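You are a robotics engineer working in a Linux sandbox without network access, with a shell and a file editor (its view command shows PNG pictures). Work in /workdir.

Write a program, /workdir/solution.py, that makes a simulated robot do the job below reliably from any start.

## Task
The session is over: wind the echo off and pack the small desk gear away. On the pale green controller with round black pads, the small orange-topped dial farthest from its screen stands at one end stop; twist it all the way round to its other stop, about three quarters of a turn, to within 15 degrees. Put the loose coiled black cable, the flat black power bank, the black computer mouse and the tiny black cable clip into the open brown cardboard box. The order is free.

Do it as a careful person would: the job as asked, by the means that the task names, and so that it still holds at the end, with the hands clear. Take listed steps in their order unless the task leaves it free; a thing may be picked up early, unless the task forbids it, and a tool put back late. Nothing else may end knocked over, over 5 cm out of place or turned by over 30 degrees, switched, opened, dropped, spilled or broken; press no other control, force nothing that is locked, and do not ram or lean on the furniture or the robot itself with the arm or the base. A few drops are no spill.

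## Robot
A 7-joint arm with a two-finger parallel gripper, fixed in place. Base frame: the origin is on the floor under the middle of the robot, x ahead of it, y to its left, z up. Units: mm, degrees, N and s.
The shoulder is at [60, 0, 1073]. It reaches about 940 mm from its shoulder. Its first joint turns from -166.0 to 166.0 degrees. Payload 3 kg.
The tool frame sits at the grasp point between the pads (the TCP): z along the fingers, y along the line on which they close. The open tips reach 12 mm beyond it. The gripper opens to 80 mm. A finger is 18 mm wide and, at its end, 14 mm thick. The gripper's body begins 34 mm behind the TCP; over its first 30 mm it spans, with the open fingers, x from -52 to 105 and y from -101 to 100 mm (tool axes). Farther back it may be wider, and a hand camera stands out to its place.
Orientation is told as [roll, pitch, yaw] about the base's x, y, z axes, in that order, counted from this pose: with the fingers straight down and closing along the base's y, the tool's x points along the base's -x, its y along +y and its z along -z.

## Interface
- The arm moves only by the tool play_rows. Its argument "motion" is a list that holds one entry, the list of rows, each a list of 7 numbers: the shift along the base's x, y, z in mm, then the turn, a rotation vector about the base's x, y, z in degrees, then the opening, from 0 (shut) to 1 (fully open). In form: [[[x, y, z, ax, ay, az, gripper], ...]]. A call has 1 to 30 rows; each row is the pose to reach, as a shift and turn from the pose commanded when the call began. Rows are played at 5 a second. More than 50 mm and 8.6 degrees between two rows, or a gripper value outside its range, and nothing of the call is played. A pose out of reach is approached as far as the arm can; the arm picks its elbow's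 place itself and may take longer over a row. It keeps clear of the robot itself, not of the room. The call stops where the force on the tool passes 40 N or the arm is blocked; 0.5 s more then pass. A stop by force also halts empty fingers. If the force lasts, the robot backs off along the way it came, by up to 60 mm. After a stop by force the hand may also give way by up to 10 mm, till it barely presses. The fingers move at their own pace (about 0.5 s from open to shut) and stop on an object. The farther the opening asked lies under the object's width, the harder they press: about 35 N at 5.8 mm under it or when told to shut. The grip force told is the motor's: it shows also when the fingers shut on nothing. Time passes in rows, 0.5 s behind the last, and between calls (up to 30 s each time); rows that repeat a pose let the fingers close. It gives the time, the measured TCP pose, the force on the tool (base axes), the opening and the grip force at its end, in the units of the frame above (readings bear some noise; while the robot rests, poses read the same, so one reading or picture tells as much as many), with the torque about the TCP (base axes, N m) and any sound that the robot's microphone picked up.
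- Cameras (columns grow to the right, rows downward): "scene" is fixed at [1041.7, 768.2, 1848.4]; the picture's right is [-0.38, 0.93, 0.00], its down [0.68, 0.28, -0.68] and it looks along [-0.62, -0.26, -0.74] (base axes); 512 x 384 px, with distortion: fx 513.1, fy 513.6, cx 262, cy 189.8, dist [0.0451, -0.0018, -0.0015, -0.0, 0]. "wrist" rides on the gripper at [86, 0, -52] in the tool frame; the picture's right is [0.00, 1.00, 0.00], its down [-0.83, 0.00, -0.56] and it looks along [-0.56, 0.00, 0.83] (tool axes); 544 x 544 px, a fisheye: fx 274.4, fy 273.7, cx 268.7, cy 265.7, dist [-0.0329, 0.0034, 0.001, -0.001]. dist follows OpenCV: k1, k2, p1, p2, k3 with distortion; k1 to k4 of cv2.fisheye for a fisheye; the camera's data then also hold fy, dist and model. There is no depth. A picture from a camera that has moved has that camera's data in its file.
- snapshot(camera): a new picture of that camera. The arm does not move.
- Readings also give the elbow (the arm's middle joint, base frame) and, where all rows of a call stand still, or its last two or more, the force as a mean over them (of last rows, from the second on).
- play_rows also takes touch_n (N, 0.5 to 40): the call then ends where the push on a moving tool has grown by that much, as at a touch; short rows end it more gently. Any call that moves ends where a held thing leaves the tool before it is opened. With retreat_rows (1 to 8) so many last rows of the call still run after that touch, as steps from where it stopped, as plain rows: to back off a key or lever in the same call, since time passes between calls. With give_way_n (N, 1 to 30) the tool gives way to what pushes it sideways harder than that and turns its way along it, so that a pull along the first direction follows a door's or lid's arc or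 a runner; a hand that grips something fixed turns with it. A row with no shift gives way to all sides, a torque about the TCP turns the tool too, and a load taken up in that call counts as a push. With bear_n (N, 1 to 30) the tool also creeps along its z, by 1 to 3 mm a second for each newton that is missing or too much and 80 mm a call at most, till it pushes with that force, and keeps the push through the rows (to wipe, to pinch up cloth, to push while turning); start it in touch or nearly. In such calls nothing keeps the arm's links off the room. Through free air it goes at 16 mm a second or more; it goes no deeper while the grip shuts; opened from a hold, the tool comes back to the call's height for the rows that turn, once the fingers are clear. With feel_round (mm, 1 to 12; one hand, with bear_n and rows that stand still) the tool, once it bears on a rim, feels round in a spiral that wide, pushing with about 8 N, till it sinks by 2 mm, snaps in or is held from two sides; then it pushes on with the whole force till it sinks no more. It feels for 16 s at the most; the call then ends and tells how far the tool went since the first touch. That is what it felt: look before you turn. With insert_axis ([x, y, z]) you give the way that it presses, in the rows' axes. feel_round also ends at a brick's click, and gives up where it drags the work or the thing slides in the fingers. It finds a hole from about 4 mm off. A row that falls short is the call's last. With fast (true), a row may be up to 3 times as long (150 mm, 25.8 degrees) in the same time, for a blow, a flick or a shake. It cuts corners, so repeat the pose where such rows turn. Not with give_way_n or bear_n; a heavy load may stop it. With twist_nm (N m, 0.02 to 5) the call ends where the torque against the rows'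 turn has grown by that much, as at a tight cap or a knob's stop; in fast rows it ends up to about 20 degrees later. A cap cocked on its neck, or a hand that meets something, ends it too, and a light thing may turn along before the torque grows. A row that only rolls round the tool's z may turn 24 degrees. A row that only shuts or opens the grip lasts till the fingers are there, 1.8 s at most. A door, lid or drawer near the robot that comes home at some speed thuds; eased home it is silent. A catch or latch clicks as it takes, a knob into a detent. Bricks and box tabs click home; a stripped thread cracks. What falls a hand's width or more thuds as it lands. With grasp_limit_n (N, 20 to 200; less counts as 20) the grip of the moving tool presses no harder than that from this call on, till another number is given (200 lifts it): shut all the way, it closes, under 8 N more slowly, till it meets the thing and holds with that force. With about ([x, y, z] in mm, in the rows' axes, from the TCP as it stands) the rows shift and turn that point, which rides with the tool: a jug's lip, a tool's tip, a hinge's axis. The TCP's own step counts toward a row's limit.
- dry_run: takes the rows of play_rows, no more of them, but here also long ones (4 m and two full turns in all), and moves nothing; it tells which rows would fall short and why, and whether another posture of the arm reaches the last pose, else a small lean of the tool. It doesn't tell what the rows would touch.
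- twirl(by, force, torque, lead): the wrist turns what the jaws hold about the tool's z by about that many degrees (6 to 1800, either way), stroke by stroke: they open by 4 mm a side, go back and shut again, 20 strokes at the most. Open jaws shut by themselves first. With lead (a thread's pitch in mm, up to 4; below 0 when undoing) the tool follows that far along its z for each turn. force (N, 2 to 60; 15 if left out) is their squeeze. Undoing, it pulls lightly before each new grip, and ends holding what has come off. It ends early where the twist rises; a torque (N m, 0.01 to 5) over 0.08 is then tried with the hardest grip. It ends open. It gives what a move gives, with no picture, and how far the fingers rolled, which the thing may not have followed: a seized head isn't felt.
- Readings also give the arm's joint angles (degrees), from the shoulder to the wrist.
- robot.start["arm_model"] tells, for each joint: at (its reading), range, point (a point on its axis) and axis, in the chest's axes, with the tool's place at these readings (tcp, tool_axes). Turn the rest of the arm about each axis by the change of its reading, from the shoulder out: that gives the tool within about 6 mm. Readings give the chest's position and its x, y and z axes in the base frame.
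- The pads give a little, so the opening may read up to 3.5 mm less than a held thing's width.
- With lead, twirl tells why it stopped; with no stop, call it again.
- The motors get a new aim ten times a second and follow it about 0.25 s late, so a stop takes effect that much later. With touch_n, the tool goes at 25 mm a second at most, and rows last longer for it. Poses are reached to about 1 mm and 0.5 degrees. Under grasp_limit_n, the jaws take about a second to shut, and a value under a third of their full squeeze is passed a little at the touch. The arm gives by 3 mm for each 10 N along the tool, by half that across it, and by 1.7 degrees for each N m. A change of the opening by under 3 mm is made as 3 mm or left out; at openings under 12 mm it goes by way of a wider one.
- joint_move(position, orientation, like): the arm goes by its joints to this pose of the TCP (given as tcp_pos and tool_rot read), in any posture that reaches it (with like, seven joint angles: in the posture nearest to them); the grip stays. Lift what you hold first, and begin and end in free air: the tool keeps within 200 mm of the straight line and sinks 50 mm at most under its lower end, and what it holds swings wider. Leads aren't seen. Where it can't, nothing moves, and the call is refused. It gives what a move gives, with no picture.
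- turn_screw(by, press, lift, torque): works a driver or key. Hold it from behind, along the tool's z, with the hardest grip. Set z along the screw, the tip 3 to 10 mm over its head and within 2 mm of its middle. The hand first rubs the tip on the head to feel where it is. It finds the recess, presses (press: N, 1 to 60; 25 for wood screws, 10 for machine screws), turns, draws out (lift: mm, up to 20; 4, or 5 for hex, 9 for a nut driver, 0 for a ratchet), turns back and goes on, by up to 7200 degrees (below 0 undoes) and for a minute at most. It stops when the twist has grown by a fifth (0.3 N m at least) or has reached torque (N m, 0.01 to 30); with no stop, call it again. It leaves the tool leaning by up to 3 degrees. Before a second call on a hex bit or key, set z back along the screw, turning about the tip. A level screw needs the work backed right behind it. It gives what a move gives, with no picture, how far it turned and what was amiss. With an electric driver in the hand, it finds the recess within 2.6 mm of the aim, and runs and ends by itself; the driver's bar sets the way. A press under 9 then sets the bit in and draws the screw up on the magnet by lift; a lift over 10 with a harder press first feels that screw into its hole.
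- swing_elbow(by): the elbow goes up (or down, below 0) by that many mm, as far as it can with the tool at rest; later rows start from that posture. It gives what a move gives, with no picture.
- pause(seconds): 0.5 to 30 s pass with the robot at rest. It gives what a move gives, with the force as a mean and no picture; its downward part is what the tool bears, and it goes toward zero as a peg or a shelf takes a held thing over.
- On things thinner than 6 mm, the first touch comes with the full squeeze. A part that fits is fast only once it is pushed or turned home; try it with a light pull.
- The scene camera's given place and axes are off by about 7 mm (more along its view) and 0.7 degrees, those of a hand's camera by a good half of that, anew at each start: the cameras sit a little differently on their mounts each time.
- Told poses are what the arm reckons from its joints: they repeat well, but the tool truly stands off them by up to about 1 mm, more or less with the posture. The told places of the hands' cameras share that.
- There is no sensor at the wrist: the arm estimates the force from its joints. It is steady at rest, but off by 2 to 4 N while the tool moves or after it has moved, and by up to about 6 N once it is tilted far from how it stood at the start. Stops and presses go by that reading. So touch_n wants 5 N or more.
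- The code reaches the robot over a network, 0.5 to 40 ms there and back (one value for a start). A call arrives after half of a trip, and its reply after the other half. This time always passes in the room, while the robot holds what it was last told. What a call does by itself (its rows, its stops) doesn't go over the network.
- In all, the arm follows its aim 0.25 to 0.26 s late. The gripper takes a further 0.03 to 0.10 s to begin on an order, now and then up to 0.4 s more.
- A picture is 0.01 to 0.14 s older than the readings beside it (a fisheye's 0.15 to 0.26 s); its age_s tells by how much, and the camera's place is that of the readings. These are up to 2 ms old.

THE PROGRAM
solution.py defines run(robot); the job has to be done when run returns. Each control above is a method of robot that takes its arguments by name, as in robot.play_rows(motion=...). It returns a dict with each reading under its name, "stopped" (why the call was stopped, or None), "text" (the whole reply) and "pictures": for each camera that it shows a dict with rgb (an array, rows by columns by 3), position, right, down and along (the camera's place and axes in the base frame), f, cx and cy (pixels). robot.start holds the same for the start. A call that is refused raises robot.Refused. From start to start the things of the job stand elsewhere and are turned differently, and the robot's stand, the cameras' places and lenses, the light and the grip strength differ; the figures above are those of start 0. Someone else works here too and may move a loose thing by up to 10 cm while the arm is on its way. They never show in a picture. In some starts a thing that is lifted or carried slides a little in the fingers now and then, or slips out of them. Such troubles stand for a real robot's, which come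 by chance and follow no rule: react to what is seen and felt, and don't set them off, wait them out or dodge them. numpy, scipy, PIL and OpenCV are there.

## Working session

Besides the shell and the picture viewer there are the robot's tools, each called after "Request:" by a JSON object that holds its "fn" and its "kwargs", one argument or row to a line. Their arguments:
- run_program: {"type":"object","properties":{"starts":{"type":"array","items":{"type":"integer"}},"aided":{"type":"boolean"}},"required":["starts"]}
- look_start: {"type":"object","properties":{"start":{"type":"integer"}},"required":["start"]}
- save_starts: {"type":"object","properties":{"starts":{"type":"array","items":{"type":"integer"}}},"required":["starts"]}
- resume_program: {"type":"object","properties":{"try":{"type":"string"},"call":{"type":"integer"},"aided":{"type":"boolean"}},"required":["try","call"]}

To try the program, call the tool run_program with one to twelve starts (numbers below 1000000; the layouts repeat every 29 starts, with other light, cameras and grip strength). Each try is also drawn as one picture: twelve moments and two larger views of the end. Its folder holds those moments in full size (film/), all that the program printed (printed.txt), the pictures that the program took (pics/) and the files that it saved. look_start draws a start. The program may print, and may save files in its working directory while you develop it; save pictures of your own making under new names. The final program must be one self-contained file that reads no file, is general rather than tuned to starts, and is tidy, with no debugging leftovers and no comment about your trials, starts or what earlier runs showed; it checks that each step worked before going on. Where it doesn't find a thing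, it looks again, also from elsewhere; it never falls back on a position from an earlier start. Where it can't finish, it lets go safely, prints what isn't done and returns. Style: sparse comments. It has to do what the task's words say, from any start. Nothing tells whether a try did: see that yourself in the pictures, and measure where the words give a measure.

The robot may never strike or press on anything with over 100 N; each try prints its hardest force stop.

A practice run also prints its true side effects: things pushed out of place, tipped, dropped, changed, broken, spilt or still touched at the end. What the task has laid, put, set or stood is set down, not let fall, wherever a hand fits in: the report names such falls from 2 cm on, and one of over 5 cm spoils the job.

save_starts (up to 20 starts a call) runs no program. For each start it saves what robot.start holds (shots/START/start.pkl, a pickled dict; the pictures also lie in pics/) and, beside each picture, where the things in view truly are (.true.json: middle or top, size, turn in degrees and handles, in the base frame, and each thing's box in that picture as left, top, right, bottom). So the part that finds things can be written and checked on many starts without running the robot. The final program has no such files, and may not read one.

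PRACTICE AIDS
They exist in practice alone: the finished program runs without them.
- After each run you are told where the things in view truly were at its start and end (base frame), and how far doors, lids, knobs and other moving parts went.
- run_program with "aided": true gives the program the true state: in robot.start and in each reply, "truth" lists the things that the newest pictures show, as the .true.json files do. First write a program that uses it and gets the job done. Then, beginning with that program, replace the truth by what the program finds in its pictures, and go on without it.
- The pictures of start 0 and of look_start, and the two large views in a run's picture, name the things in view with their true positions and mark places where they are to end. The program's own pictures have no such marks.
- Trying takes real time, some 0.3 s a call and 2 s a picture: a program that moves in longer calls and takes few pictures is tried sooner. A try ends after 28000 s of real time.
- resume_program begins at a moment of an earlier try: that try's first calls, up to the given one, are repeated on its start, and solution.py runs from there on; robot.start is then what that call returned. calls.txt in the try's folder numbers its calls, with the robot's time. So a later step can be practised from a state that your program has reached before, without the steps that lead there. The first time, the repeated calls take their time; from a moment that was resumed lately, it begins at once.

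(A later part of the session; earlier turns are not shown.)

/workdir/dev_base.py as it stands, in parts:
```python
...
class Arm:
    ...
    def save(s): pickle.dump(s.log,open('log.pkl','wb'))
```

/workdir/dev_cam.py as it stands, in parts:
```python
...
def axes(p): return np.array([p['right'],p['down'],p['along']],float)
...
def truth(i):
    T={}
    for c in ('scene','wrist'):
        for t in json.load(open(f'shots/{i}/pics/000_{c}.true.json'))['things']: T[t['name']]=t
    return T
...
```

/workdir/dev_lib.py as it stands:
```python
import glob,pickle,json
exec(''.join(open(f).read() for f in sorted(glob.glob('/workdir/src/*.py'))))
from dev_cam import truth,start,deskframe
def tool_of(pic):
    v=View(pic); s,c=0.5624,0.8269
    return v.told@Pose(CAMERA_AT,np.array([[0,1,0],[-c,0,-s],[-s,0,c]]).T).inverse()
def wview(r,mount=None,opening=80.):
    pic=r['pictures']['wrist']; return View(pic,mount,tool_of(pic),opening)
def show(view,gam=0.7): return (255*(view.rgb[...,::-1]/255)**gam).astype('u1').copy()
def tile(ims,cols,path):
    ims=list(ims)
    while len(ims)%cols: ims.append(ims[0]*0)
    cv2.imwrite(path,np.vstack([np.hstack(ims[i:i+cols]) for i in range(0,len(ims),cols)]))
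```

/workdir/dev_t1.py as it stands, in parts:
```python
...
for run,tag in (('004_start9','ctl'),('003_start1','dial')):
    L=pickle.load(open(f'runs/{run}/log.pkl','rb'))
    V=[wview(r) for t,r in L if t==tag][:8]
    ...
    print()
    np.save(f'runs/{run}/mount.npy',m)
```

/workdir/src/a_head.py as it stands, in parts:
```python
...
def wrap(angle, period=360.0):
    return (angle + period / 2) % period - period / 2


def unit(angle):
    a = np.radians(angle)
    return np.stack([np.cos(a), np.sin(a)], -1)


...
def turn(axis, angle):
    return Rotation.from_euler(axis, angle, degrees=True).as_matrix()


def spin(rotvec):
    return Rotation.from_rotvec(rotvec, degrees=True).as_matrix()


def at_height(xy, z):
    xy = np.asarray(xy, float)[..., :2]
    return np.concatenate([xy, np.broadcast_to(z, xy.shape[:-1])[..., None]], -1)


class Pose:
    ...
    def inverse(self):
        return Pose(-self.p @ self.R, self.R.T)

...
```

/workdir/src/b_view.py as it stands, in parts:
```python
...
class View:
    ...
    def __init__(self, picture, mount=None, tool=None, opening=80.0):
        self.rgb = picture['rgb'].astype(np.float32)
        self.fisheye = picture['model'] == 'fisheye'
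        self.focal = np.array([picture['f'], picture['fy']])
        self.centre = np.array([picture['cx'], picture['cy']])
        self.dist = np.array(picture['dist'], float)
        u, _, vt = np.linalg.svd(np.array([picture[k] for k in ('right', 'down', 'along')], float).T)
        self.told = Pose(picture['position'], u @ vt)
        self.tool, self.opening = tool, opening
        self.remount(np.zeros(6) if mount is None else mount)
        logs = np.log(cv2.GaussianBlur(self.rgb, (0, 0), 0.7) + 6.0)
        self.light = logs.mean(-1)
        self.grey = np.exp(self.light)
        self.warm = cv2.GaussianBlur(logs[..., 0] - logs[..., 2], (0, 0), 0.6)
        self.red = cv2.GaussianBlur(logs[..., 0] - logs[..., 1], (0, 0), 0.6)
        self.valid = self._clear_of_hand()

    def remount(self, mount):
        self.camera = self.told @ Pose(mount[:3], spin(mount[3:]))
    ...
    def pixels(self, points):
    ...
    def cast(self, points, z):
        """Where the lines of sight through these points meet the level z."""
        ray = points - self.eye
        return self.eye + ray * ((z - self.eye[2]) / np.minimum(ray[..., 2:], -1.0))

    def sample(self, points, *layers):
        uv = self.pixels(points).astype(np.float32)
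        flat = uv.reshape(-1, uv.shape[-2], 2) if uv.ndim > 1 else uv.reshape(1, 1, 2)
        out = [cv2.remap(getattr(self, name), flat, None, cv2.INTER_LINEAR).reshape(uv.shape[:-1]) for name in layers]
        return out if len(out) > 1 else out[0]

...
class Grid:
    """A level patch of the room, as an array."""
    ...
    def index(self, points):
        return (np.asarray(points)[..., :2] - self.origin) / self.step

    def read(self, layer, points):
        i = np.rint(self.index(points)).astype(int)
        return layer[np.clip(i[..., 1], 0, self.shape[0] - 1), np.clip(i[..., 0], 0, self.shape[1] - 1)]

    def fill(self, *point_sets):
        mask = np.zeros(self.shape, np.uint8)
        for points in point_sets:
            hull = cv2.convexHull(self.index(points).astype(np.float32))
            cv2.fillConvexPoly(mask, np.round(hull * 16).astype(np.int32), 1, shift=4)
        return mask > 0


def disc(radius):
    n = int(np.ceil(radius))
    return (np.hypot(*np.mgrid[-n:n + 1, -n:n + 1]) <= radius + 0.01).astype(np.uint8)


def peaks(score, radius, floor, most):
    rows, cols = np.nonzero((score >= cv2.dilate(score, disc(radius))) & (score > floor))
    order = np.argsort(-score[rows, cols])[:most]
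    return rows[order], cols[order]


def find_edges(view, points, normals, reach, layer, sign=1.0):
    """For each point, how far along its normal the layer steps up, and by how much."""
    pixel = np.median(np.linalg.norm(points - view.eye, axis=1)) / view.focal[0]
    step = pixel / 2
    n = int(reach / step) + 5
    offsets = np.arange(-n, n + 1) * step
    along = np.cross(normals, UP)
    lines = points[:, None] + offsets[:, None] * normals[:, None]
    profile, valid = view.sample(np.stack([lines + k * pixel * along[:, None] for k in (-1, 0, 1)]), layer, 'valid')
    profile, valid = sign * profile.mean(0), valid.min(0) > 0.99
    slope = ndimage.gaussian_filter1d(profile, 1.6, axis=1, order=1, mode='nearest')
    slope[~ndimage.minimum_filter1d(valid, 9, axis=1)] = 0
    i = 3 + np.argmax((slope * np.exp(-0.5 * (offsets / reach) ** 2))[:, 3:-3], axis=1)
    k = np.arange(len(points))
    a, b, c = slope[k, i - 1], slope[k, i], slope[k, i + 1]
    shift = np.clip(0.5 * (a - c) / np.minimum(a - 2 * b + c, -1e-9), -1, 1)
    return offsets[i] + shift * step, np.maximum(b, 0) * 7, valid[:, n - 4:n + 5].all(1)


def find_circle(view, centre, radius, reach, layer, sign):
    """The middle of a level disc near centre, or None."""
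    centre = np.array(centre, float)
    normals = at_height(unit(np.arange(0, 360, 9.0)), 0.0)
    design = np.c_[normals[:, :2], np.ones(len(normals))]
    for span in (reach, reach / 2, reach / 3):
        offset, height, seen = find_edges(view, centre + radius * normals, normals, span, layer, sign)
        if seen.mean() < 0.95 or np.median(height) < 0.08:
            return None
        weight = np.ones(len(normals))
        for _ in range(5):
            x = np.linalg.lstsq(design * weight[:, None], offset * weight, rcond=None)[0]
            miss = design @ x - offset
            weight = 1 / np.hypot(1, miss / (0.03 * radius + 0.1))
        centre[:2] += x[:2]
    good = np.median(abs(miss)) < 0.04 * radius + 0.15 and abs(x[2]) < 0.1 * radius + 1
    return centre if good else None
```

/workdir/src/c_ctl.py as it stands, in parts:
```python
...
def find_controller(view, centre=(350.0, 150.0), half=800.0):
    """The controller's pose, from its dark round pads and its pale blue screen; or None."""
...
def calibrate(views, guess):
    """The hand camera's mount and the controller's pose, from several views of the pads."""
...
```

Request:
{"fn": "run_program", "kwargs": {
  "starts": [9],
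  "aided": true
}}

```text
start 9: the program ran to its end; ended at 145 s after 97 calls; force stops 1, the hardest at 40 N; side effects: none; picture: runs/005_start9/film.png
truly, at the start (base frame, mm): pad controller echo dial middle [586.0, 290.0, 768.0], turned to 270.0 degrees (shut 0.0, open 270.0); coiled cable middle [311.0, 601.0, 747.0], turned 105.0 degrees; tape box middle [166.0, 520.0, 771.0], turned -45.0 degrees; power bank middle [251.0, 715.0, 753.0], turned 129.0 degrees; computer mouse middle [54.0, 696.0, 761.0], turned 81.0 degrees; cable clip middle [371.0, 655.0, 751.0], turned -58.0 degrees; pad controller pad seven middle [412.0, 361.0, 762.0], slid to -0.0 (shut 0.0, open 2.0); pad controller pad eight middle [440.0, 320.0, 762.0], slid to -0.0 (shut 0.0, open 2.0); pad controller pad thirteen middle [464.0, 367.0, 762.0], slid to -0.0 (shut 0.0, open 2.0); pad controller pad three middle [388.0, 314.0, 762.0], slid to -0.0 (shut 0.0, open 2.0); pad controller pad twelve middle [435.0, 408.0, 762.0], slid to -0.0 (shut 0.0, open 2.0); pad controller pad six middle [383.0, 402.0, 762.0], slid to -0.0 (shut 0.0, open 2.0); pad controller pad two middle [360.0, 355.0, 762.0], slid to -0.0 (shut 0.0, open 2.0); pad controller pad fourteen middle [492.0, 326.0, 762.0], slid to -0.0 (shut 0.0, open 2.0); pad controller middle [443.0, 338.0, 750.0], turned -55.0 degrees; pad controller pad four middle [417.0, 273.0, 762.0], slid to -0.0 (shut 0.0, open 2.0)
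truly, at the end (base frame, mm): pad controller echo dial middle [586.0, 290.0, 768.0], turned to 0.0 degrees (shut 0.0, open 270.0); coiled cable middle [311.0, 601.0, 747.0], turned 105.0 degrees; tape box middle [166.0, 520.0, 771.0], turned -45.0 degrees; power bank middle [251.0, 715.0, 753.0], turned 129.0 degrees; computer mouse middle [54.0, 696.0, 761.0], turned 81.0 degrees; cable clip middle [371.0, 655.0, 751.0], turned -58.0 degrees; pad controller drive dial middle [568.0, 316.0, 768.0], turned to 160.0 degrees (shut 0.0, open 270.0); pad controller filter dial middle [550.0, 341.0, 768.0], turned to 130.0 degrees (shut 0.0, open 270.0); pad controller pad fifteen middle [521.0, 285.0, 762.0], slid to -0.0 (shut 0.0, open 2.0); pad controller pitch dial middle [532.0, 366.0, 768.0], turned to 100.0 degrees (shut 0.0, open 270.0); pad controller pad fourteen middle [492.0, 326.0, 762.0], slid to -0.0 (shut 0.0, open 2.0); pad controller pad ten middle [498.0, 238.0, 762.0], slid to -0.0 (shut 0.0, open 2.0); pad controller pad nine middle [469.0, 279.0, 762.0], slid to -0.0 (shut 0.0, open 2.0); sampler save key middle [695.0, 399.0, 807.0], slid to -0.0 (shut 0.0, open 2.0); sampler record key middle [666.0, 426.0, 807.0], slid to -0.0 (shut 0.0, open 2.0); sampler erase key middle [724.0, 372.0, 807.0], slid to -0.0 (shut 0.0, open 2.0)
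truly, parts that move: pad controller echo dial turns from 0 (shut) to 270 (open) degrees: 270 at the start, 0 to 270 on the way, 0 at the end; pad controller pad seven slides from 0 (shut) to 2 (open) mm: -0 at the start, -0 to -0 on the way, -0 at the end; pad controller pad eight slides from 0 (shut) to 2 (open) mm: -0 at the start, -0 to -0 on the way, -0 at the end; pad controller pad thirteen slides from 0 (shut) to 2 (open) mm: -0 at the start, -0 to -0 on the way, -0 at the end; pad controller pad three slides from 0 (shut) to 2 (open) mm: -0 at the start, -0 to -0 on the way, -0 at the end; pad controller pad twelve slides from 0 (shut) to 2 (open) mm: -0 at the start, -0 to -0 on the way, -0 at the end; pad controller pad six slides from 0 (shut) to 2 (open) mm: -0 at the start, -0 to -0 on the way, -0 at the end; pad controller pad two slides from 0 (shut) to 2 (open) mm: -0 at the start, -0 to -0 on the way, -0 at the end
9, 2.0), (751, 752.9, 4.6), (750, 752.9, 6.5), (749, 752.9, 8.3)]
PROBE desk open [(755, 755.2, 0.6), (754, 754.1, -0.5), (753, 753.2, -0.2), (752, 753.1, 2.0), (751, 753.1, 4.7), (750, 753.1, 6.6), (749, 753.1, 8.4)]
time: 31.5
tcp_pos: [-29.9, 763.7, 753.2]
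tool_rot: [0.2, 0.0, 45.1]
ft_force: [-0.3, -0.4, -0.1]
ft_torque: [0.06, 0.0, 0.11]
width: 32.4
grasp_force: 0.0
joint angles: [88.2, 67.7, 14.2, 59.5, -16.1, 54.3, 58.0]
elbow: [50.1, 323.0, 1118.8]
joints allow a turn about the tool's z of: [70.0, -280.0]
chest position: [0.0, 0.1, 1073.2]
chest axes: [[1.0, 0.0, 0.0], [0.0, 1.0, 0.0], [0.0, 0.0, 1.0]]
stops so far: 1, the hardest at 40 N
stopped in row 2: the force on the tool passed its limit at 40 N (the readings are from after the stop); the commanded pose is now the measured one
PROBE bank [(781, 781.2, 1.1), (780, 780.4, 0.7), (779, 779.0, 1.1), (778, 778.7, 2.9), (777, 778.7, 5.1), (776, 778.7, 6.7), (775, 779.0, 7.4)]
PROBE palm [(771, 770.8, 0.8), (770, 769.7, 0.5), (769, 769.1, 0.1), (768, 768.4, 1.4), (767, 767.9, 3.5), (766, 767.5, 5.6), (765, 767.4, 7.9)]
PROBE rim [(816, 816.5, 0.4), (815, 815.8, -0.3), (814, 814.8, 0.9), (813, 814.6, 2.2), (812, 814.3, 4.3), (811, 813.9, 6.6), (810, 813.7, 8.9)]
TW 0 0 0.04 [-0.1, -1.0, 0.2] 16.4 18.8  []
TW 0 1 -0.04 [-0.4, 0.5, 0.6] 16.4 19.3  []
TW 0 2 -0.02 [0.2, -0.7, 1.0] 16.4 18.4  []
TW 0 3 0.05 [-0.7, 0.9, 1.2] 16.4 18.8  []
TW 0 4 0.03 [1.0, -0.7, 0.8] 16.4 18.2  []
TW 0 5 0.08 [0.2, -0.8, 0.5] 16.4 18.4  []
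NOW [('echo dial', 180.0), ('drive dial', 160.0), ('filter dial', 130.0), ('pitch dial', 100.0)]
TW 1 0 -0.01 [-0.4, -0.3, 1.2] 16.4 19.5  []
TW 1 1 0.01 [0.3, -1.0, 0.7] 16.4 20.1  []
TW 1 2 0.02 [0.1, -0.6, -0.2] 16.4 19.6  []
TW 1 3 0.0 [1.0, -0.5, 0.8] 16.4 19.7  []
TW 1 4 -0.05 [-0.1, -0.5, 0.5] 16.4 19.0  []
TW 1 5 -0.01 [0.5, -0.4, 0.5] 16.4 19.5  []
NOW [('echo dial', 89.9), ('drive dial', 160.0), ('filter dial', 130.0), ('pitch dial', 100.0)]
TW 2 0 0.07 [-0.3, -1.8, 0.4] 16.4 19.1  []
TW 2 1 -0.02 [1.1, 0.4, 0.2] 16.4 19.6  []
TW 2 2 0.01 [-0.1, -1.1, 0.7] 16.4 19.6  []
TW 2 3 0.05 [0.2, -1.4, -0.1] 16.4 19.8  []
TW 2 4 0.03 [-0.3, -0.9, -0.4] 16.4 18.7  []
TW 2 5 0.04 [0.8, -0.9, 0.9] 16.4 19.8  []
NOW [('echo dial', 0.1), ('drive dial', 160.0), ('filter dial', 130.0), ('pitch dial', 100.0)]
TW 3 0 -0.08 [-0.3, -0.8, -0.2] 16.8 21.0  []
TW 3 1 -0.08 [-0.5, -0.5, -0.4] 16.4 19.7  []
NOW [('echo dial', 0.0), ('drive dial', 160.0), ('filter dial', 130.0), ('pitch dial', 100.0)]
```

```bash
cd /workdir; cat > dev_pack.py <<'E'
import numpy as np
from scipy.optimize import differential_evolution
Y=np.array([-53,-52,-49,-44,-36,-28,-20,-12,-4,4,12,20,28,36,44,49,52,53.]);W=np.array([0,8.5,15,21.5,27.5,29.7,30.7,31,30.6,29.6,28.5,27.5,26.7,25.4,23,19,12,5.])
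M=np.r_[np.c_[W,Y],np.c_[-W,Y]]
def rr(w,l,r): 
    a=np.radians(np.arange(0,91,30)); q=np.c_[w/2-r+r*np.cos(a),l/2-r+r*np.sin(a)]
    return np.vstack([q*s for s in ([1,1],[1,-1],[-1,1],[-1,-1])])
B=rr(50,130,3)
L,Wd=194,124
D=np.c_[np.cos(np.radians(np.arange(0,360,1))),np.sin(np.radians(np.arange(0,360,1)))]
def tf(P,x,y,a):
    c,s=np.cos(np.radians(a)),np.sin(np.radians(a)); return P@np.array([[c,s],[-s,c]])+[x,y]
def wall(P): return min(P[:,0].min(),L-P[:,0].max(),P[:,1].min(),Wd-P[:,1].max())
def gap(A,Bb): return ((A@D.T).min(0)-(Bb@D.T).max(0)).max()
def fing(w,y0,t): return [np.array([(s*w/2,y0-10),(s*w/2,y0+10),(s*(w/2+t),y0-10),(s*(w/2+t),y0+10)]) for s in (-1,1)]
def f(x,push,show=False):
    m=tf(M,*x[:3]); b=tf(B,*x[3:6])
    c=[wall(b),gap(m,b),min(wall(tf(q,*x[3:6])) for q in fing(52,x[6],26.5)),min(gap(tf(q,*x[3:6]),m) for q in fing(52,x[6],17))]
    if push: 
        c.append(wall(m)*20+5)
        if push==1: c.append(min(m[:,1].min(),Wd-m[:,1].max())-1)
    else: c+=[wall(m),min(wall(tf(q,*x[:3])) for q in fing(63,-8,26.5))]
    if show: print(np.round(x,1),np.round(c,1))
    return -min(c)
for push in (0,1,2):
  for lo,hi in ((0,90),(-180,-90),(-90,0),(90,180)):
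    r=differential_evolution(f,[(25,70),(25,62),(lo,hi),(100,135),(50,85),(-140,-50),(-12,12)],args=(push,),seed=1,maxiter=250,popsize=12,tol=1e-4,polish=False)
    print(push,end=' '); f(r.x,push,True)
E
time python3 dev_pack.py
```

```text
0 [  48.6   52.8   39.1  127.2   62.  -130.1    5.4] [ 2.3  2.3 12.   3.   2.9  2.3]
0 [  50.8   51.3 -125.8  127.2   62.  -130.2   12. ] [2.2 2.2 7.7 2.2 2.2 2.2]
0 [ 48.1  62.  -54.2 129.8  59.2 -50.   10.6] [-0.4 -0.4 11.3  9.3 -0.4 -0.4]
0 [  48.1   44.2  129.7  134.9   62.  -137.9   -2.9] [-1.7 -1.7 15.4  2.6 -1.7 -1.7]
1 [  29.8   57.6    7.   124.4   62.  -127.3   -6.4] [ 4.   4.  10.3 22.6  4.   4. ]
1 [  48.3   48.8 -126.3  125.7   62.  -128.6   12. ] [3.2 3.2 7.2 3.2 3.2 3.2]
1 [ 30.8  55.2  -0.  127.8  70.3 -90.    5.4] [ 1.2  1.2  1.2 61.4  1.2  1.2]
1 [ 29.9  62.  173.  124.9  62.  -52.2   5.2] [ 3.7  3.7 11.2 32.6  3.7  7.8]
2 [  29.9   52.6    7.   123.9   62.  -126.7    6. ] [ 4.3  4.3 10.4 32.2  4.3]
2 [  47.4   46.2 -130.4  125.    62.  -127.9   12. ] [3.6 3.6 7.  3.6 3.6]
2 [  30.9   52.9   -0.   125.6   62.  -128.5   -9.6] [ 3.2  3.2  8.7 21.6  3.2]
2 [ 29.9  62.  173.  124.9  62.  -52.2  -3.4] [ 3.7  3.7 12.3 25.2  3.7]
real	0m29.707s
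user	0m29.656s
sys	0m0.120s
```

```bash
cd /workdir; cat > src/d_shapes.py <<'E'
# ---------------------------------------------------------------- the things

def block(xs, ys, zs, bevel=0.0):
    corners = np.array([(x, y, z) for x in xs for y in ys for z in zs], float)
    if not bevel:
        return corners
    inward = np.sign(corners.mean(0) - corners) * bevel
    return np.vstack([corners + inward * share for share in np.vstack([1 - np.eye(3), (1 - 0.707 * (1 - np.eye(3)))])])


def mouse_body():
    sections = [(-53, 3, 5), (-51, 11, 11), (-48, 16.5, 16.5), (-44, 21.3, 22), (-36, 27, 31), (-28, 29.7, 37.5),
                (-20, 30.7, 41.5), (-12, 31, 43), (-4, 30.6, 42.5), (4, 29.6, 40.5), (20, 27.5, 35), (36, 25.2, 26.5),
                (44, 23, 20.5), (49, 19, 15.5), (52, 12, 11), (53, 5, 8)]
    a = np.radians(np.linspace(0, 180, 15))
    arch = np.c_[np.sign(np.cos(a)) * abs(np.cos(a)) ** 0.75, abs(np.sin(a)) ** 0.75]
    return np.array([(w * x, y, h * z) for y, w, h in sections for x, z in arch])


def cable_parts():
    section = [(23.8, 3), (23.8, 9.5), (26, 12.3), (31, 12.3), (33.2, 9.5), (33.2, 3), (31, 0), (26, 0)]
    rings = [np.array([(*(RING + r * unit(a)), z) for r, z in section]) for a in np.arange(0, 361, 22.5)]
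    return [np.vstack(pair) for pair in zip(rings, rings[1:])] + [
        block((-28.5, -16.5), (-34.5, -22), (0, 14)),
        block((9, 30), (10, 13.5), (1, 4.5)), block((9, 30), (-13, -9.5), (1, 4.5)),
        block((29, 48), (5, 18), (0, 7.5)), block((29, 48), (-15, -7), (0, 6))]


class Shape:
    """Convex parts in a thing's own frame, whose origin is under its middle."""

    def __init__(self, name, parts, middle, rests=((0, 0, 0),), extra=(), period=360, layer='tone'):
        self.name, self.parts, self.middle = name, parts, np.array(middle, float)
        self.rests, self.period, self.layer = rests, period, layer
        self.solid = parts + list(extra)
        points = np.vstack(self.solid)
        self.hull = points[ConvexHull(points).vertices]
        self.radius = np.linalg.norm(self.hull - self.middle, axis=1).max()

    def resting(self, xy, yaw, rest=(0, 0, 0), z=DESK):
        R = turn('z', yaw) @ spin(rest)
        return Pose([*(np.asarray(xy)[:2] - (R @ self.middle)[:2]), z - (self.hull @ R[2]).min()], R)


RING = np.array([-22.5, 1.5])
BOX_HALF, BOX_WALL, BOX_HEIGHT = np.array([100.0, 65.0]), 3.0, 62.0
FLOOR, RIM = DESK + 3.0, DESK + BOX_HEIGHT
BOX = Shape('box', [block((-100, 100), (-65, 65), (0, BOX_HEIGHT))], (0, 0, 31), period=180, layer='cool')
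MOUSE = Shape('mouse', [mouse_body()], (0, -6, 17), rests=((0, 0, 0), (0, 180, 0), (0, 100, 0), (0, -100, 0)))
BANK = Shape('power bank', [block((-25, 25), (-65, 65), (0, 26), 3.5)], (0, 0, 13), ((0, 0, 0), (0, 90, 0)), period=180)
CLIP = Shape('cable clip', [block((-11, 11), (-8, 8), (0, 8), 1.5), block((4.5, 10), (-7, 7), (6, 23), 1.0)], (2, 0, 8),
             rests=((0, 0, 0), (90, 0, 0), (-90, 0, 0), (0, 90, 0), (0, -135, 0)))
CABLE = Shape('cable', cable_parts(), (-14, 1, 6), rests=((0, 0, 0), (180, 0, 0)),
              extra=[block((47, 56), (5, 18), (1, 6)), block((47, 56), (-15, -7), (1, 5))])
GEAR = (MOUSE, BANK, CLIP, CABLE)


E
cat > src/e_fit.py <<'E'
# ---------------------------------------------------------------- fitting shapes to pictures

def outline(view, parts, z, spacing):
    """Points of the parts that lie on their outline as seen, with its outward normals on the level z."""
    rims, hulls = [], []
    for part in parts:
        flat = view.cast(part, z)[:, :2]
        order = cv2.convexHull(flat.astype(np.float32), returnPoints=False)[:, 0]
        order = np.r_[order, order[0]]
        edges = np.diff(flat[order], axis=0)
        lengths = np.linalg.norm(edges, axis=1) + 1e-9
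        normals = np.c_[edges[:, 1], -edges[:, 0]] / lengths[:, None]
        run = np.r_[0, np.cumsum(lengths)]
        at = np.arange(spacing / 2, run[-1], spacing)
        k = np.searchsorted(run, at) - 1
        share = ((at - run[k]) / lengths[k])[:, None]
        rims.append((part[order[k]] * (1 - share) + part[order[k + 1]] * share, normals[k]))
        hulls.append((normals, (normals * flat[order[:-1]]).sum(1)))
    points, normals = (np.vstack(column) for column in zip(*rims))
    beyond = view.cast(points, z)[:, :2] + 1.2 * normals
    bare = np.all([(beyond @ n.T - c).max(1) > 0 for n, c in hulls], axis=0)
    return points[bare], at_height(normals[bare], 0.0)


def covered(view, points, bodies, margin):
    """Which of the points are seen on or within margin of one of the bodies."""
    hidden = np.zeros(len(points), bool)
    for body in bodies:
        z = min(body[:, 2].min(), points[:, 2].min())
        planes = ConvexHull(view.cast(body, z)[:, :2]).equations
        hidden |= (view.cast(points, z)[:, :2] @ planes[:, :2].T + planes[:, 2]).max(1) < margin
    return hidden


class Fit:
    """A pose with the share of its outline that the pictures bear out, and the share that they show."""

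    def __init__(self, pose, score, seen):
        self.pose, self.score, self.seen = pose, score, seen


ON_DESK = (30, 30, 0.01, 0.01, 0.01, 30)
TUMBLED = (30, 30, 8, 10, 10, 30)


def fit_shape(views, shape, pose, freedom=ON_DESK, frame=np.eye(3), reaches=(9, 6, 4, 3, 2.5, 2.5), hide=None):
    """Moves the pose onto the edges in the views; freedom is its spread along and about the frame's axes."""
    first, x = pose, np.zeros(7)
    pivot = first(shape.middle)
    spread = np.r_[freedom, 0.4]
    spacing = np.clip(shape.radius / 18, 1.5, 4.0)

    def posed(x):
        R = spin(frame @ x[3:6])
        return Pose(pivot + frame @ x[:3] + R @ (first.p - pivot), R @ first.R)

    for reach in reaches:
        rows, gaps, weights, shown, total = [], [], [], 0, 0
        for view in views:
            points, normals = outline(view, [pose(part) for part in shape.parts], pose(shape.middle)[2], spacing)
            z = pose(shape.middle)[2]
            flat = view.cast(points, z)
            pixel = np.linalg.norm(pose(shape.middle) - view.eye) / view.focal[0]
            gap, height, seen = find_edges(view, flat, normals, reach * max(pixel, 0.6), shape.layer)
            if hide is not None:
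                seen &= ~hide(view, points)
            own = pose.inverse()(points)
            slopes = [((view.cast(posed(x + 0.1 * d)(own), z) - flat) * normals).sum(1) / 0.1 for d in np.eye(7)[:6]]
            rows.append((np.c_[np.array(slopes).T, np.full(len(gap), pixel)] / pixel)[seen])
            gaps.append((gap / pixel - x[6])[seen])
            weights.append(np.clip((height[seen] - 0.1) / 0.25, 0, 1))
            shown, total = shown + seen.sum(), total + len(seen)
        if shown < 8:
            return Fit(pose, 0.0, 0.0)
        rows, gaps, weights = np.vstack(rows), np.concatenate(gaps), np.concatenate(weights)
        miss = gaps
        for _ in range(4):
            w = weights / (1 + (miss / (0.4 * reach)) ** 2) ** 2
            step = np.linalg.solve(rows.T @ (rows * w[:, None]) + np.diag(spread ** -2.0),
                                   rows.T @ (w * gaps) - x / spread ** 2)
            miss = gaps - rows @ step
        x = x + step
        pose = posed(x)
    return Fit(pose, float((weights * np.exp(-0.5 * (miss / 1.3) ** 2)).mean()), shown / total)


def desk_look(view):
    """The desk's tone and warmth in this view: those of its plain, pale parts."""
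    usable = view.valid > 0
    plain = abs(view.light - cv2.blur(view.light, (9, 9))) < 0.03
    pale = usable & plain & (view.light > np.percentile(view.light[usable], 65))
    pale &= view.warm < np.percentile(view.warm[pale], 20) + 0.3
    return np.median(view.tone[pale]), np.median(view.warm[pale])


def likeness(view, shape, points):
    """How much the picture at these points has the shape's colour, 0 to 1, and where it shows them."""
    tone, warm, valid = view.sample(points, 'tone', 'warm', 'valid')
    desk_tone, desk_warm = desk_look(view)
    if shape is BOX:
        return np.clip((warm - desk_warm - 0.2) / 0.25, 0, 1), valid > 0.99
    return np.clip((desk_tone - tone - 0.45) / 0.5, 0, 1), valid > 0.99


def propose(view, shape, centre, half, rest=(0, 0, 0), z=DESK, most=4, hide=None):
    """Poses on the level z within half of centre whose outlines enclose the shape's colour."""
    step, tile = (1.5 if shape is CLIP else 4.0 if shape is BOX else 2.5), 45.0
    band = 2 if shape is CABLE else 3
    reach = int((1.5 * shape.radius + 12) / step)
    grid = Grid(centre, np.asarray(half) + (reach + 2) * step + 2 * tile, step)
    level = z + shape.middle[2]
    colour, valid = likeness(view, shape, at_height(grid.xy, level))
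    if hide is not None:
        valid &= ~hide(view, at_height(grid.xy, level).reshape(-1, 3)).reshape(grid.shape)
    colour = np.where(valid, colour, 0.5).astype(np.float32)
    n, found = int(tile / step), []
    counts = np.ceil(np.broadcast_to(half, 2) / tile / 2 - 0.5).astype(int)
    for dx, dy in np.ndindex(*(2 * counts + 1)):
        col, row = np.rint(grid.index(np.asarray(centre)[:2] + 2 * tile * (np.array([dx, dy]) - counts))).astype(int)
        patch = colour[row - n - reach:row + n + reach + 1, col - n - reach:col + n + reach + 1]
        if patch.max() < 0.8 or patch.min() > 0.2:
            continue
        local = Grid(grid.xy[row, col], reach * step + 0.01, step)
        yaws = np.arange(0, shape.period, 30 if shape is CLIP else 10)
        scores = []
        for yaw in yaws:
            pose = shape.resting(grid.xy[row, col], yaw, rest, z)
            inside = local.fill(*[view.cast(pose(part), level) for part in shape.parts]).astype(np.uint8)
            around = cv2.dilate(inside, disc(band)) - inside
            rim = inside - cv2.erode(inside, disc(band))
            kernel = 0.5 * inside / inside.sum() + 0.5 * rim / rim.sum() - around / around.sum()
            scores.append(cv2.matchTemplate(patch, kernel.astype(np.float32), cv2.TM_CCORR))
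        top, which = np.max(scores, 0), np.argmax(scores, 0)
        for r, c in zip(*peaks(top, 4, 0.3, 2)):
            found.append((top[r, c], grid.xy[row - n + r, col - n + c], yaws[which[r, c]]))
    found.sort(key=lambda f: -f[0])
    poses, taken = [], []
    for _, xy, yaw in found:
        if len(taken) < most and all(np.linalg.norm(xy - other) > 0.4 * shape.radius for other in taken):
            taken.append(xy)
            poses += [shape.resting(xy, yaw + half_turn, rest, z) for half_turn in range(0, shape.period, 180)]
    return poses


E
python3 - <<'E'
s=open('src/b_view.py').read()
s=s.replace("""        self.grey = np.exp(self.light)
        self.warm = cv2.GaussianBlur(logs[..., 0] - logs[..., 2], (0, 0), 0.6)
        self.red = cv2.GaussianBlur(logs[..., 0] - logs[..., 1], (0, 0), 0.6)
""","""        self.warm = cv2.GaussianBlur(logs[..., 0] - logs[..., 2], (0, 0), 0.6)
        self.cool = -self.warm
        # Pale desk and brown card are alike in tone; black plastic is far lower.
        self.tone = logs[..., 0] + 0.5 * np.clip(self.warm - 0.15, 0, 1)
""")
open('src/b_view.py','w').write(s)
E
cat >> dev_lib.py <<'E'
NAMES={'computer mouse':MOUSE,'power bank':BANK,'cable clip':CLIP,'coiled cable':CABLE,'tape box':BOX}
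def draw(im,view,shape,pose,col=(0,255,0),k=1):
    pts,_=outline(view,[pose(p) for p in shape.parts],pose.p[2],2.5)
    for u in view.pixels(pts): cv2.circle(im,tuple(np.round((u+0.5)*k-0.5).astype(int).tolist()),0,col,-1)
def err(shape,pose,t):
    P=Pose.flat(t['centre'],t['yaw']); c=np.array([0,0,t['size'][2]/2])
    return np.round(np.r_[(pose(c)-t['centre']),wrap(pose.yaw-t['yaw'],shape.period)],1).tolist()
E
cat > dev_t2.py <<'E'
from dev_lib import *
import time
L=pickle.load(open('runs/004_start9/log.pkl','rb')); m=np.load('runs/004_start9/mount.npy'); T=truth(9)
ims=[]
for n,sh in NAMES.items():
    V=[wview(r,m) for t,r in L if t==n]; P=Pose.flat(T[n]['centre'],T[n]['yaw'])
    f=fit_shape(V,sh,P); print(n,'all',err(sh,f.pose,T[n]),round(f.score,2))
    f=fit_shape(V,sh,P,TUMBLED); print(n,'all6',err(sh,f.pose,T[n]),round(f.pose.tilt,1),round(f.score,2))
    for k,v in enumerate(V[:6]):
        t=time.time(); c=propose(v,sh,P.p+[20,-30,0],120); t1=time.time()-t
        fs=[fit_shape([v],sh,p) for p in c]; f=max(fs,key=lambda f:f.score*min(1,f.seen/0.7))
        print('  ',err(sh,f.pose,T[n]),[(round(g.score,2),round(float(g.seen),1)) for g in fs],round(t1,1),round(time.time()-t,1))
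        if k in (1,4):
            im=cv2.resize(show(v),None,fx=2,fy=2,interpolation=cv2.INTER_CUBIC); draw(im,v,sh,f.pose,k=2); c=v.pixels(f.pose(sh.middle))*2
            r=330 if sh is BOX else 160
            ims.append(cv2.resize(cv2.getRectSubPix(im,(2*r,2*r),tuple(c)),(320,320),interpolation=cv2.INTER_AREA))
tile(ims,5,'v/z.png')
E
python3 dev_t2.py
```

```text
computer mouse all [0.1, -0.1, 0.5, -1.2] 0.64
computer mouse all6 [0.4, -0.8, 1.8, -0.6] 3.8 0.67
   [1.5, 0.2, 0.5, -2.2] [(0.78, 1.0), (0.49, 1.0), (0.29, 1.0), (0.56, 1.0), (0.19, 1.0), (0.12, 1.0), (0.35, 0.7), (0.45, 0.6)] 0.3 0.4
   [-0.2, 0.3, 0.5, -1.5] [(0.83, 1.0), (0.35, 1.0), (0.26, 1.0), (0.17, 1.0), (0.18, 1.0), (0.12, 1.0), (0.26, 1.0), (0.32, 1.0)] 0.4 0.5
   [1.2, -1.3, 0.5, -4.5] [(0.69, 1.0), (0.3, 1.0), (0.41, 1.0), (0.19, 1.0), (0.27, 1.0), (0.22, 1.0)] 0.3 0.4
   [0.3, 0.6, 0.5, -0.4] [(0.82, 1.0), (0.32, 1.0), (0.4, 1.0), (0.2, 1.0), (0.21, 0.8), (0.14, 0.8), (0.29, 1.0), (0.18, 1.0)] 0.4 0.5
   [-0.3, 1.9, 0.5, 0.5] [(0.74, 1.0), (0.28, 1.0), (0.43, 0.8), (0.44, 0.8), (0.22, 1.0), (0.24, 1.0), (0.31, 1.0), (0.27, 1.0)] 0.3 0.4
   [0.0, 0.1, 0.5, -0.5] [(0.79, 1.0), (0.27, 1.0), (0.38, 0.9), (0.32, 0.9), (0.3, 1.0), (0.16, 1.0), (0.18, 0.8), (0.19, 0.8)] 0.4 0.4
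power bank all [0.7, -0.3, -0.0, -0.4] 0.89
power bank all6 [0.6, -0.4, -0.2, -0.4] 0.3 0.89
   [0.9, -0.4, -0.0, -0.4] [(0.97, 1.0), (0.54, 1.0)] 0.2 0.2
   [8.8, 5.2, -0.0, -0.1] [(0.72, 1.0), (0.31, 0.7)] 0.2 0.2
   [0.9, -0.3, -0.0, -0.3] [(0.98, 1.0), (0.61, 0.9)] 0.2 0.2
   [1.1, -0.5, -0.0, -0.4] [(0.91, 1.0), (0.5, 1.0), (0.25, 1.0), (0.53, 0.9)] 0.2 0.2
   [0.5, -0.3, -0.0, -0.3] [(0.98, 1.0), (0.51, 1.0), (0.17, 0.9)] 0.2 0.2
   [0.6, -0.7, -0.0, -0.2] [(0.95, 1.0), (0.36, 1.0), (0.51, 1.0), (0.31, 1.0)] 0.2 0.2
cable clip all [0.6, 0.6, 0.5, 0.8] 0.75
cable clip all6 [0.6, 0.5, 2.1, 1.0] 3.2 0.83
   [2.4, -0.2, 0.5, 1.2] [(0.79, 1.0), (0.57, 1.0), (0.55, 1.0), (0.42, 1.0), (0.51, 1.0), (0.32, 1.0), (0.37, 1.0), (0.22, 1.0)] 0.1 0.2
   [2.0, -0.2, 0.5, 179.6] [(0.74, 1.0), (0.7, 1.0), (0.51, 1.0), (0.41, 1.0), (0.47, 1.0), (0.38, 1.0), (0.49, 1.0), (0.35, 1.0)] 0.1 0.2
   [-0.8, -0.1, 0.5, -84.5] [(0.65, 1.0), (0.36, 1.0), (0.39, 1.0), (0.36, 1.0), (0.33, 1.0), (0.27, 1.0), (0.44, 1.0), (0.33, 1.0)] 0.1 0.2
   [1.3, 0.4, 0.5, 0.6] [(0.55, 1.0), (0.83, 1.0), (0.69, 1.0), (0.57, 1.0), (0.46, 1.0), (0.55, 1.0), (0.46, 1.0), (0.49, 1.0)] 0.0 0.1
   [1.2, 2.0, 0.5, -2.5] [(0.84, 1.0), (0.37, 1.0), (0.7, 1.0), (0.49, 1.0), (0.35, 1.0), (0.4, 1.0), (0.47, 1.0), (0.41, 1.0)] 0.0 0.1
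   [0.9, 0.4, 0.5, -1.0] [(0.61, 1.0), (0.85, 1.0), (0.47, 1.0), (0.43, 1.0), (0.52, 1.0), (0.42, 1.0), (0.56, 1.0), (0.49, 1.0)] 0.0 0.1
coiled cable all [0.8, -0.4, 0.0, -0.2] 0.43
coiled cable all6 [0.6, -0.4, 0.2, -0.9] 1.7 0.43
   [0.9, 5.6, 0.0, 1.3] [(0.57, 1.0), (0.25, 1.0)] 0.4 0.5
   [1.9, 5.2, 0.0, 2.5] [(0.46, 1.0), (0.14, 1.0)] 0.4 0.5
   [2.7, 3.3, 0.0, 3.8] [(0.5, 1.0), (0.11, 1.0)] 0.4 0.5
   [0.1, 3.0, 0.0, -1.1] [(0.44, 1.0), (0.14, 1.0)] 0.4 0.5
   [2.3, 2.0, -0.0, 2.3] [(0.52, 1.0), (0.15, 1.0)] 0.5 0.5
   [1.6, 1.3, 0.0, 1.2] [(0.49, 1.0), (0.06, 1.0)] 0.5 0.5
tape box all [0.8, -0.9, -0.0, -0.0] 0.64
tape box all6 [0.5, -1.1, -2.2, -0.0] 0.1 0.67
   [0.2, -0.8, -0.0, -0.2] [(0.55, 0.8), (0.35, 1.0)] 0.2 0.2
   [0.5, -1.4, -0.0, -0.2] [(0.59, 0.7)] 0.2 0.2
   [0.9, -1.9, -0.0, 0.1] [(0.63, 0.7)] 0.2 0.2
   [0.7, -2.4, -0.0, -0.1] [(0.68, 0.7)] 0.2 0.2
   [0.7, -0.6, -0.0, 0.1] [(0.71, 0.8)] 0.2 0.2
   [0.5, -0.6, -0.0, -0.1] [(0.86, 0.7), (0.64, 0.6)] 0.2 0.2
```

View /workdir/v/z.png

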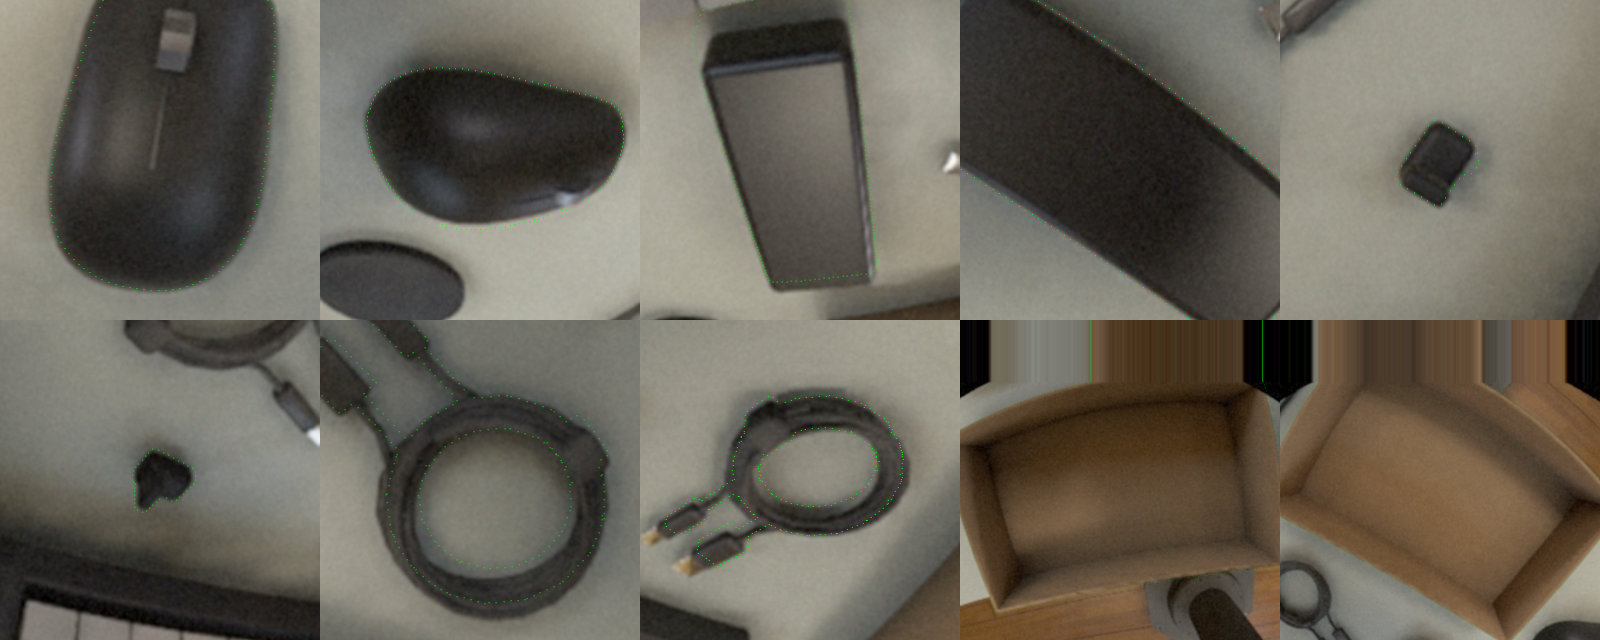

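```bash
cd /workdir; python3 - <<'E'
s=open('src/b_view.py').read()
old=s[s.index("    slope = ndimage.gaussian_filter1d(profile"):s.index("def find_circle")]
new='''    slope, plain = (ndimage.gaussian_filter1d(p, 1.6, axis=1, order=1, mode='nearest') for p in (profile, np.exp(profile)))
    slope[~ndimage.minimum_filter1d(valid, 9, axis=1)] = 0
    k = np.arange(len(points))
    i = 3 + np.argmax((slope * np.exp(-0.5 * (offsets / reach) ** 2))[:, 3:-3], axis=1)
    height = np.maximum(slope[k, i], 0) * 7
    # The logarithm picks the edge; the plain brightness places it without bias.
    i = i - 1 + np.argmax(plain[k[:, None], i[:, None] + np.arange(-1, 3)], axis=1)
    a, b, c = plain[k, i - 1], plain[k, i], plain[k, i + 1]
    shift = np.clip(0.5 * (a - c) / np.minimum(a - 2 * b + c, -1e-9), -1, 1)
    return offsets[i] + shift * step, height, valid[:, n - 4:n + 5].all(1)


'''
open('src/b_view.py','w').write(s.replace(old,new))
E
cat > dev_shape.py <<'E'
from dev_lib import *
L=pickle.load(open('runs/004_start9/log.pkl','rb')); T=truth(9)
V=[wview(r) for t,r in L if t=='ctl']; m,p=calibrate(V,find_controller(V[0])); np.save('runs/004_start9/mount.npy',m)
L1=pickle.load(open('runs/003_start1/log.pkl','rb')); T1=truth(1)
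V=[wview(r) for t,r in L1 if t=='dial'][:6]; m1,p=calibrate(V,find_controller(V[0])); np.save('runs/003_start1/mount.npy',m1)
def cable(q):
    cx,cy,ri,ro,h,b,ty,tx,y1,y2,w1,w2,x0,x1,l1,l2=q
    section=[(ri,b),(ri,h-b),(ri+b,h),(ro-b,h),(ro,h-b),(ro,b),(ro-b,0),(ri+b,0)]
    rings=[np.array([(*(np.array([cx,cy])+r*unit(a)),z) for r,z in section]) for a in np.arange(0,361,22.5)]
    return [np.vstack(p) for p in zip(rings,rings[1:])]+[block((tx-6,tx+6),(ty,-24),(0,14)),block((9,30),(l1-1.7,l1+1.7),(1,4.5)),block((9,30),(l2-1.7,l2+1.7),(1,4.5)),block((x0,x1),(y1-w1,y1+w1),(0,7.5)),block((x0,x1),(y2-w2,y2+w2),(0,6))]
YS=[-53,-51,-48,-44,-36,-28,-20,-12,-4,4,20,36,44,49,52,53]
def mouse(q):
    a=np.radians(np.linspace(0,180,15)); arch=np.c_[np.sign(np.cos(a))*abs(np.cos(a))**q[32],abs(np.sin(a))**q[33]]
    return [np.array([(w*x,y,h*z) for y,w,h in zip(YS,q[:16],q[16:32]) for x,z in arch])]
M={'coiled cable':(cable,[-22.5,1.5,23.8,34.5,12.3,2.5,-35,-22.5,11.5,-11,6.5,4,29,48,11.7,-11.2],2),
'computer mouse':(mouse,[3,11,16.5,21.3,27,29.7,30.7,31,30.6,29.6,27.5,25.2,23,19,12,5, 5,11,16.5,22,31,37.5,41.5,43,42.5,40.5,35,26.5,20.5,15.5,11,8,.75,.75],[1.5]*32+[.1,.1]),
'power bank':(lambda q:[block((-q[0],q[0]),(-q[1],q[1]),(0,q[2]),q[3])],[25,65,26,3.5],2),
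'cable clip':(lambda q:[block((-q[0],q[0]),(-q[1],q[1]),(0,q[2]),q[3]),block((q[4],q[5]),(-q[6],q[6]),(6,q[7]),1.0)],[11,8,8,1.5,4.5,10,7,23],2),
'tape box':(lambda q:[block((-q[0],q[0]),(-q[1],q[1]),(0,q[2]))],[100,65,62],3)}
for n,(fn,q0,sd) in M.items():
    sets=[([wview(r,m) for t,r in L if t==n],T[n]),([wview(r,m1) for t,r in L1 if t==n or (n=='tape box' and t.startswith('over'))],T1[n])]
    q0=np.array(q0,float); x=np.r_[q0,np.zeros(6)]; k=len(q0)
    def pose(x,j): t=sets[j][1]; d=x[k+3*j:k+3*j+3]; return Pose.flat(np.array(t['centre'][:2])+d[:2],t['yaw']+d[2])
    for reach in (4,2.5):
        obs=[]
        for j,(V,t) in enumerate(sets):
            for v in V:
                P=pose(x,j); pts,nr=outline(v,[P(p) for p in fn(x[:k])],750,2.0); fl=v.cast(pts,750)
                g,h,s=find_edges(v,fl,nr,reach,NAMES[n].layer); ok=s&(h>0.25); obs.append((j,v,(fl+g[:,None]*nr)[ok,:2]))
        def res(x):
            parts=fn(x[:k]); out=[(x[:k]-q0)/sd*2,x[k:]/0.5*2]
            for j,v,e in obs:
                P=pose(x,j); d=[]
                for p in parts:
                    eq=ConvexHull(v.cast(P(p),750)[:,:2]).equations; d.append((e@eq[:,:2].T+eq[:,2]).max(1))
                r=np.min(d,0)/0.5; out.append(r/(1+r*r/2)**.3)
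            return np.concatenate(out)
        f=least_squares(res,x,diff_step=None,max_nfev=8,x_scale=1.0); x=f.x
    print(n,np.round(x[:k],2 if n=='computer mouse' else 1).tolist(),np.round(x[k:],1).tolist(),'med',np.median(abs(f.fun))*0.5)
E
time python3 dev_shape.py
```

```text
cal [-1.56, 2.42, 0.01, -0.18, 0.22, 0.03, 443.44, 337.66, -55.03, -0.53] [15, 15, 14, 11, 14, 15, 15, 14] 0.14 [0.1  0.09 0.14]
cal [-0.89, 2.88, -7.03, -0.09, 0.2, 0.15, 478.01, 303.26, -54.96, -0.03] [14, 9, 9, 13, 5, 5] 0.17 [0.1  0.14 0.07]
coiled cable [-19.1, 1.6, 25.3, 35.9, 12.8, 3.9, -35.3, -19.4, 13.0, -11.1, 5.7, 4.2, 33.1, 55.6, 13.8, -11.5] [2.0, 0.1, 0.6, 1.0, -0.0, 0.5] med 0.4965978025604052
computer mouse [2.55, 10.26, 16.91, 20.86, 26.41, 29.39, 30.46, 31.14, 30.53, 29.68, 27.98, 26.28, 23.82, 20.85, 13.62, 4.48, 5.45, 11.45, 16.77, 23.67, 33.2, 37.25, 39.77, 41.14, 40.59, 39.34, 33.94, 26.12, 21.62, 18.05, 13.4, 8.32, 0.96, 0.5] [0.4, -0.2, -0.1, -0.6, 1.0, 0.3] med 0.47328378338571675
power bank [24.6, 64.8, 25.8, 4.2] [0.6, -0.3, -0.4, -0.3, 0.8, 0.1] med 0.26274706173517726
cable clip [10.7, 7.8, 11.8, 3.6, 3.4, 8.7, 6.6, 22.4] [0.9, 0.1, -0.0, 0.6, 0.5, 0.1] med 0.16466091065182392
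tape box [99.7, 65.2, 61.4] [0.4, -1.2, 0.0, -0.4, 1.0, -0.1] med 0.3154088498486114
real	0m15.765s
user	0m18.706s
sys	0m0.704s
```

```bash
cd /workdir; python3 - <<'E'
from dev_lib import *
ims=[]
for run,i in (('004_start9',9),('003_start1',1)):
    L=pickle.load(open(f'runs/{run}/log.pkl','rb')); T=truth(i); m=np.load(f'runs/{run}/mount.npy')
    P=Pose.flat(T['coiled cable']['centre'],T['coiled cable']['yaw'])
    V=[wview(r,m) for t,r in L if t=='coiled cable']
    V.sort(key=lambda v:np.linalg.norm(v.eye[:2]-P.p[:2]))
    a,b=np.meshgrid(np.arange(-65,65,0.2),np.arange(45,-45,-0.2))
    acc=[cv2.remap(show(v,.6),v.pixels(P(np.stack([a,b,a*0+6],-1))).astype('f4'),None,cv2.INTER_CUBIC) for v in V[:7]]
    im=np.mean(acc,0).astype('u1')
    for x in range(-60,65,10): cv2.line(im,(int((x+65)/.2),0),(int((x+65)/.2),450),(0,160,0),1); cv2.putText(im,str(x),(int((x+65)/.2),12),0,.4,(0,0,255))
    for y in range(-40,45,10): cv2.line(im,(0,int((45-y)/.2)),(650,int((45-y)/.2)),(0,160,0),1); cv2.putText(im,str(y),(0,int((45-y)/.2)),0,.4,(0,0,255))
    ims.append(im)
tile(ims,2,'v/z.png')
E
```

```text
(no output)
```

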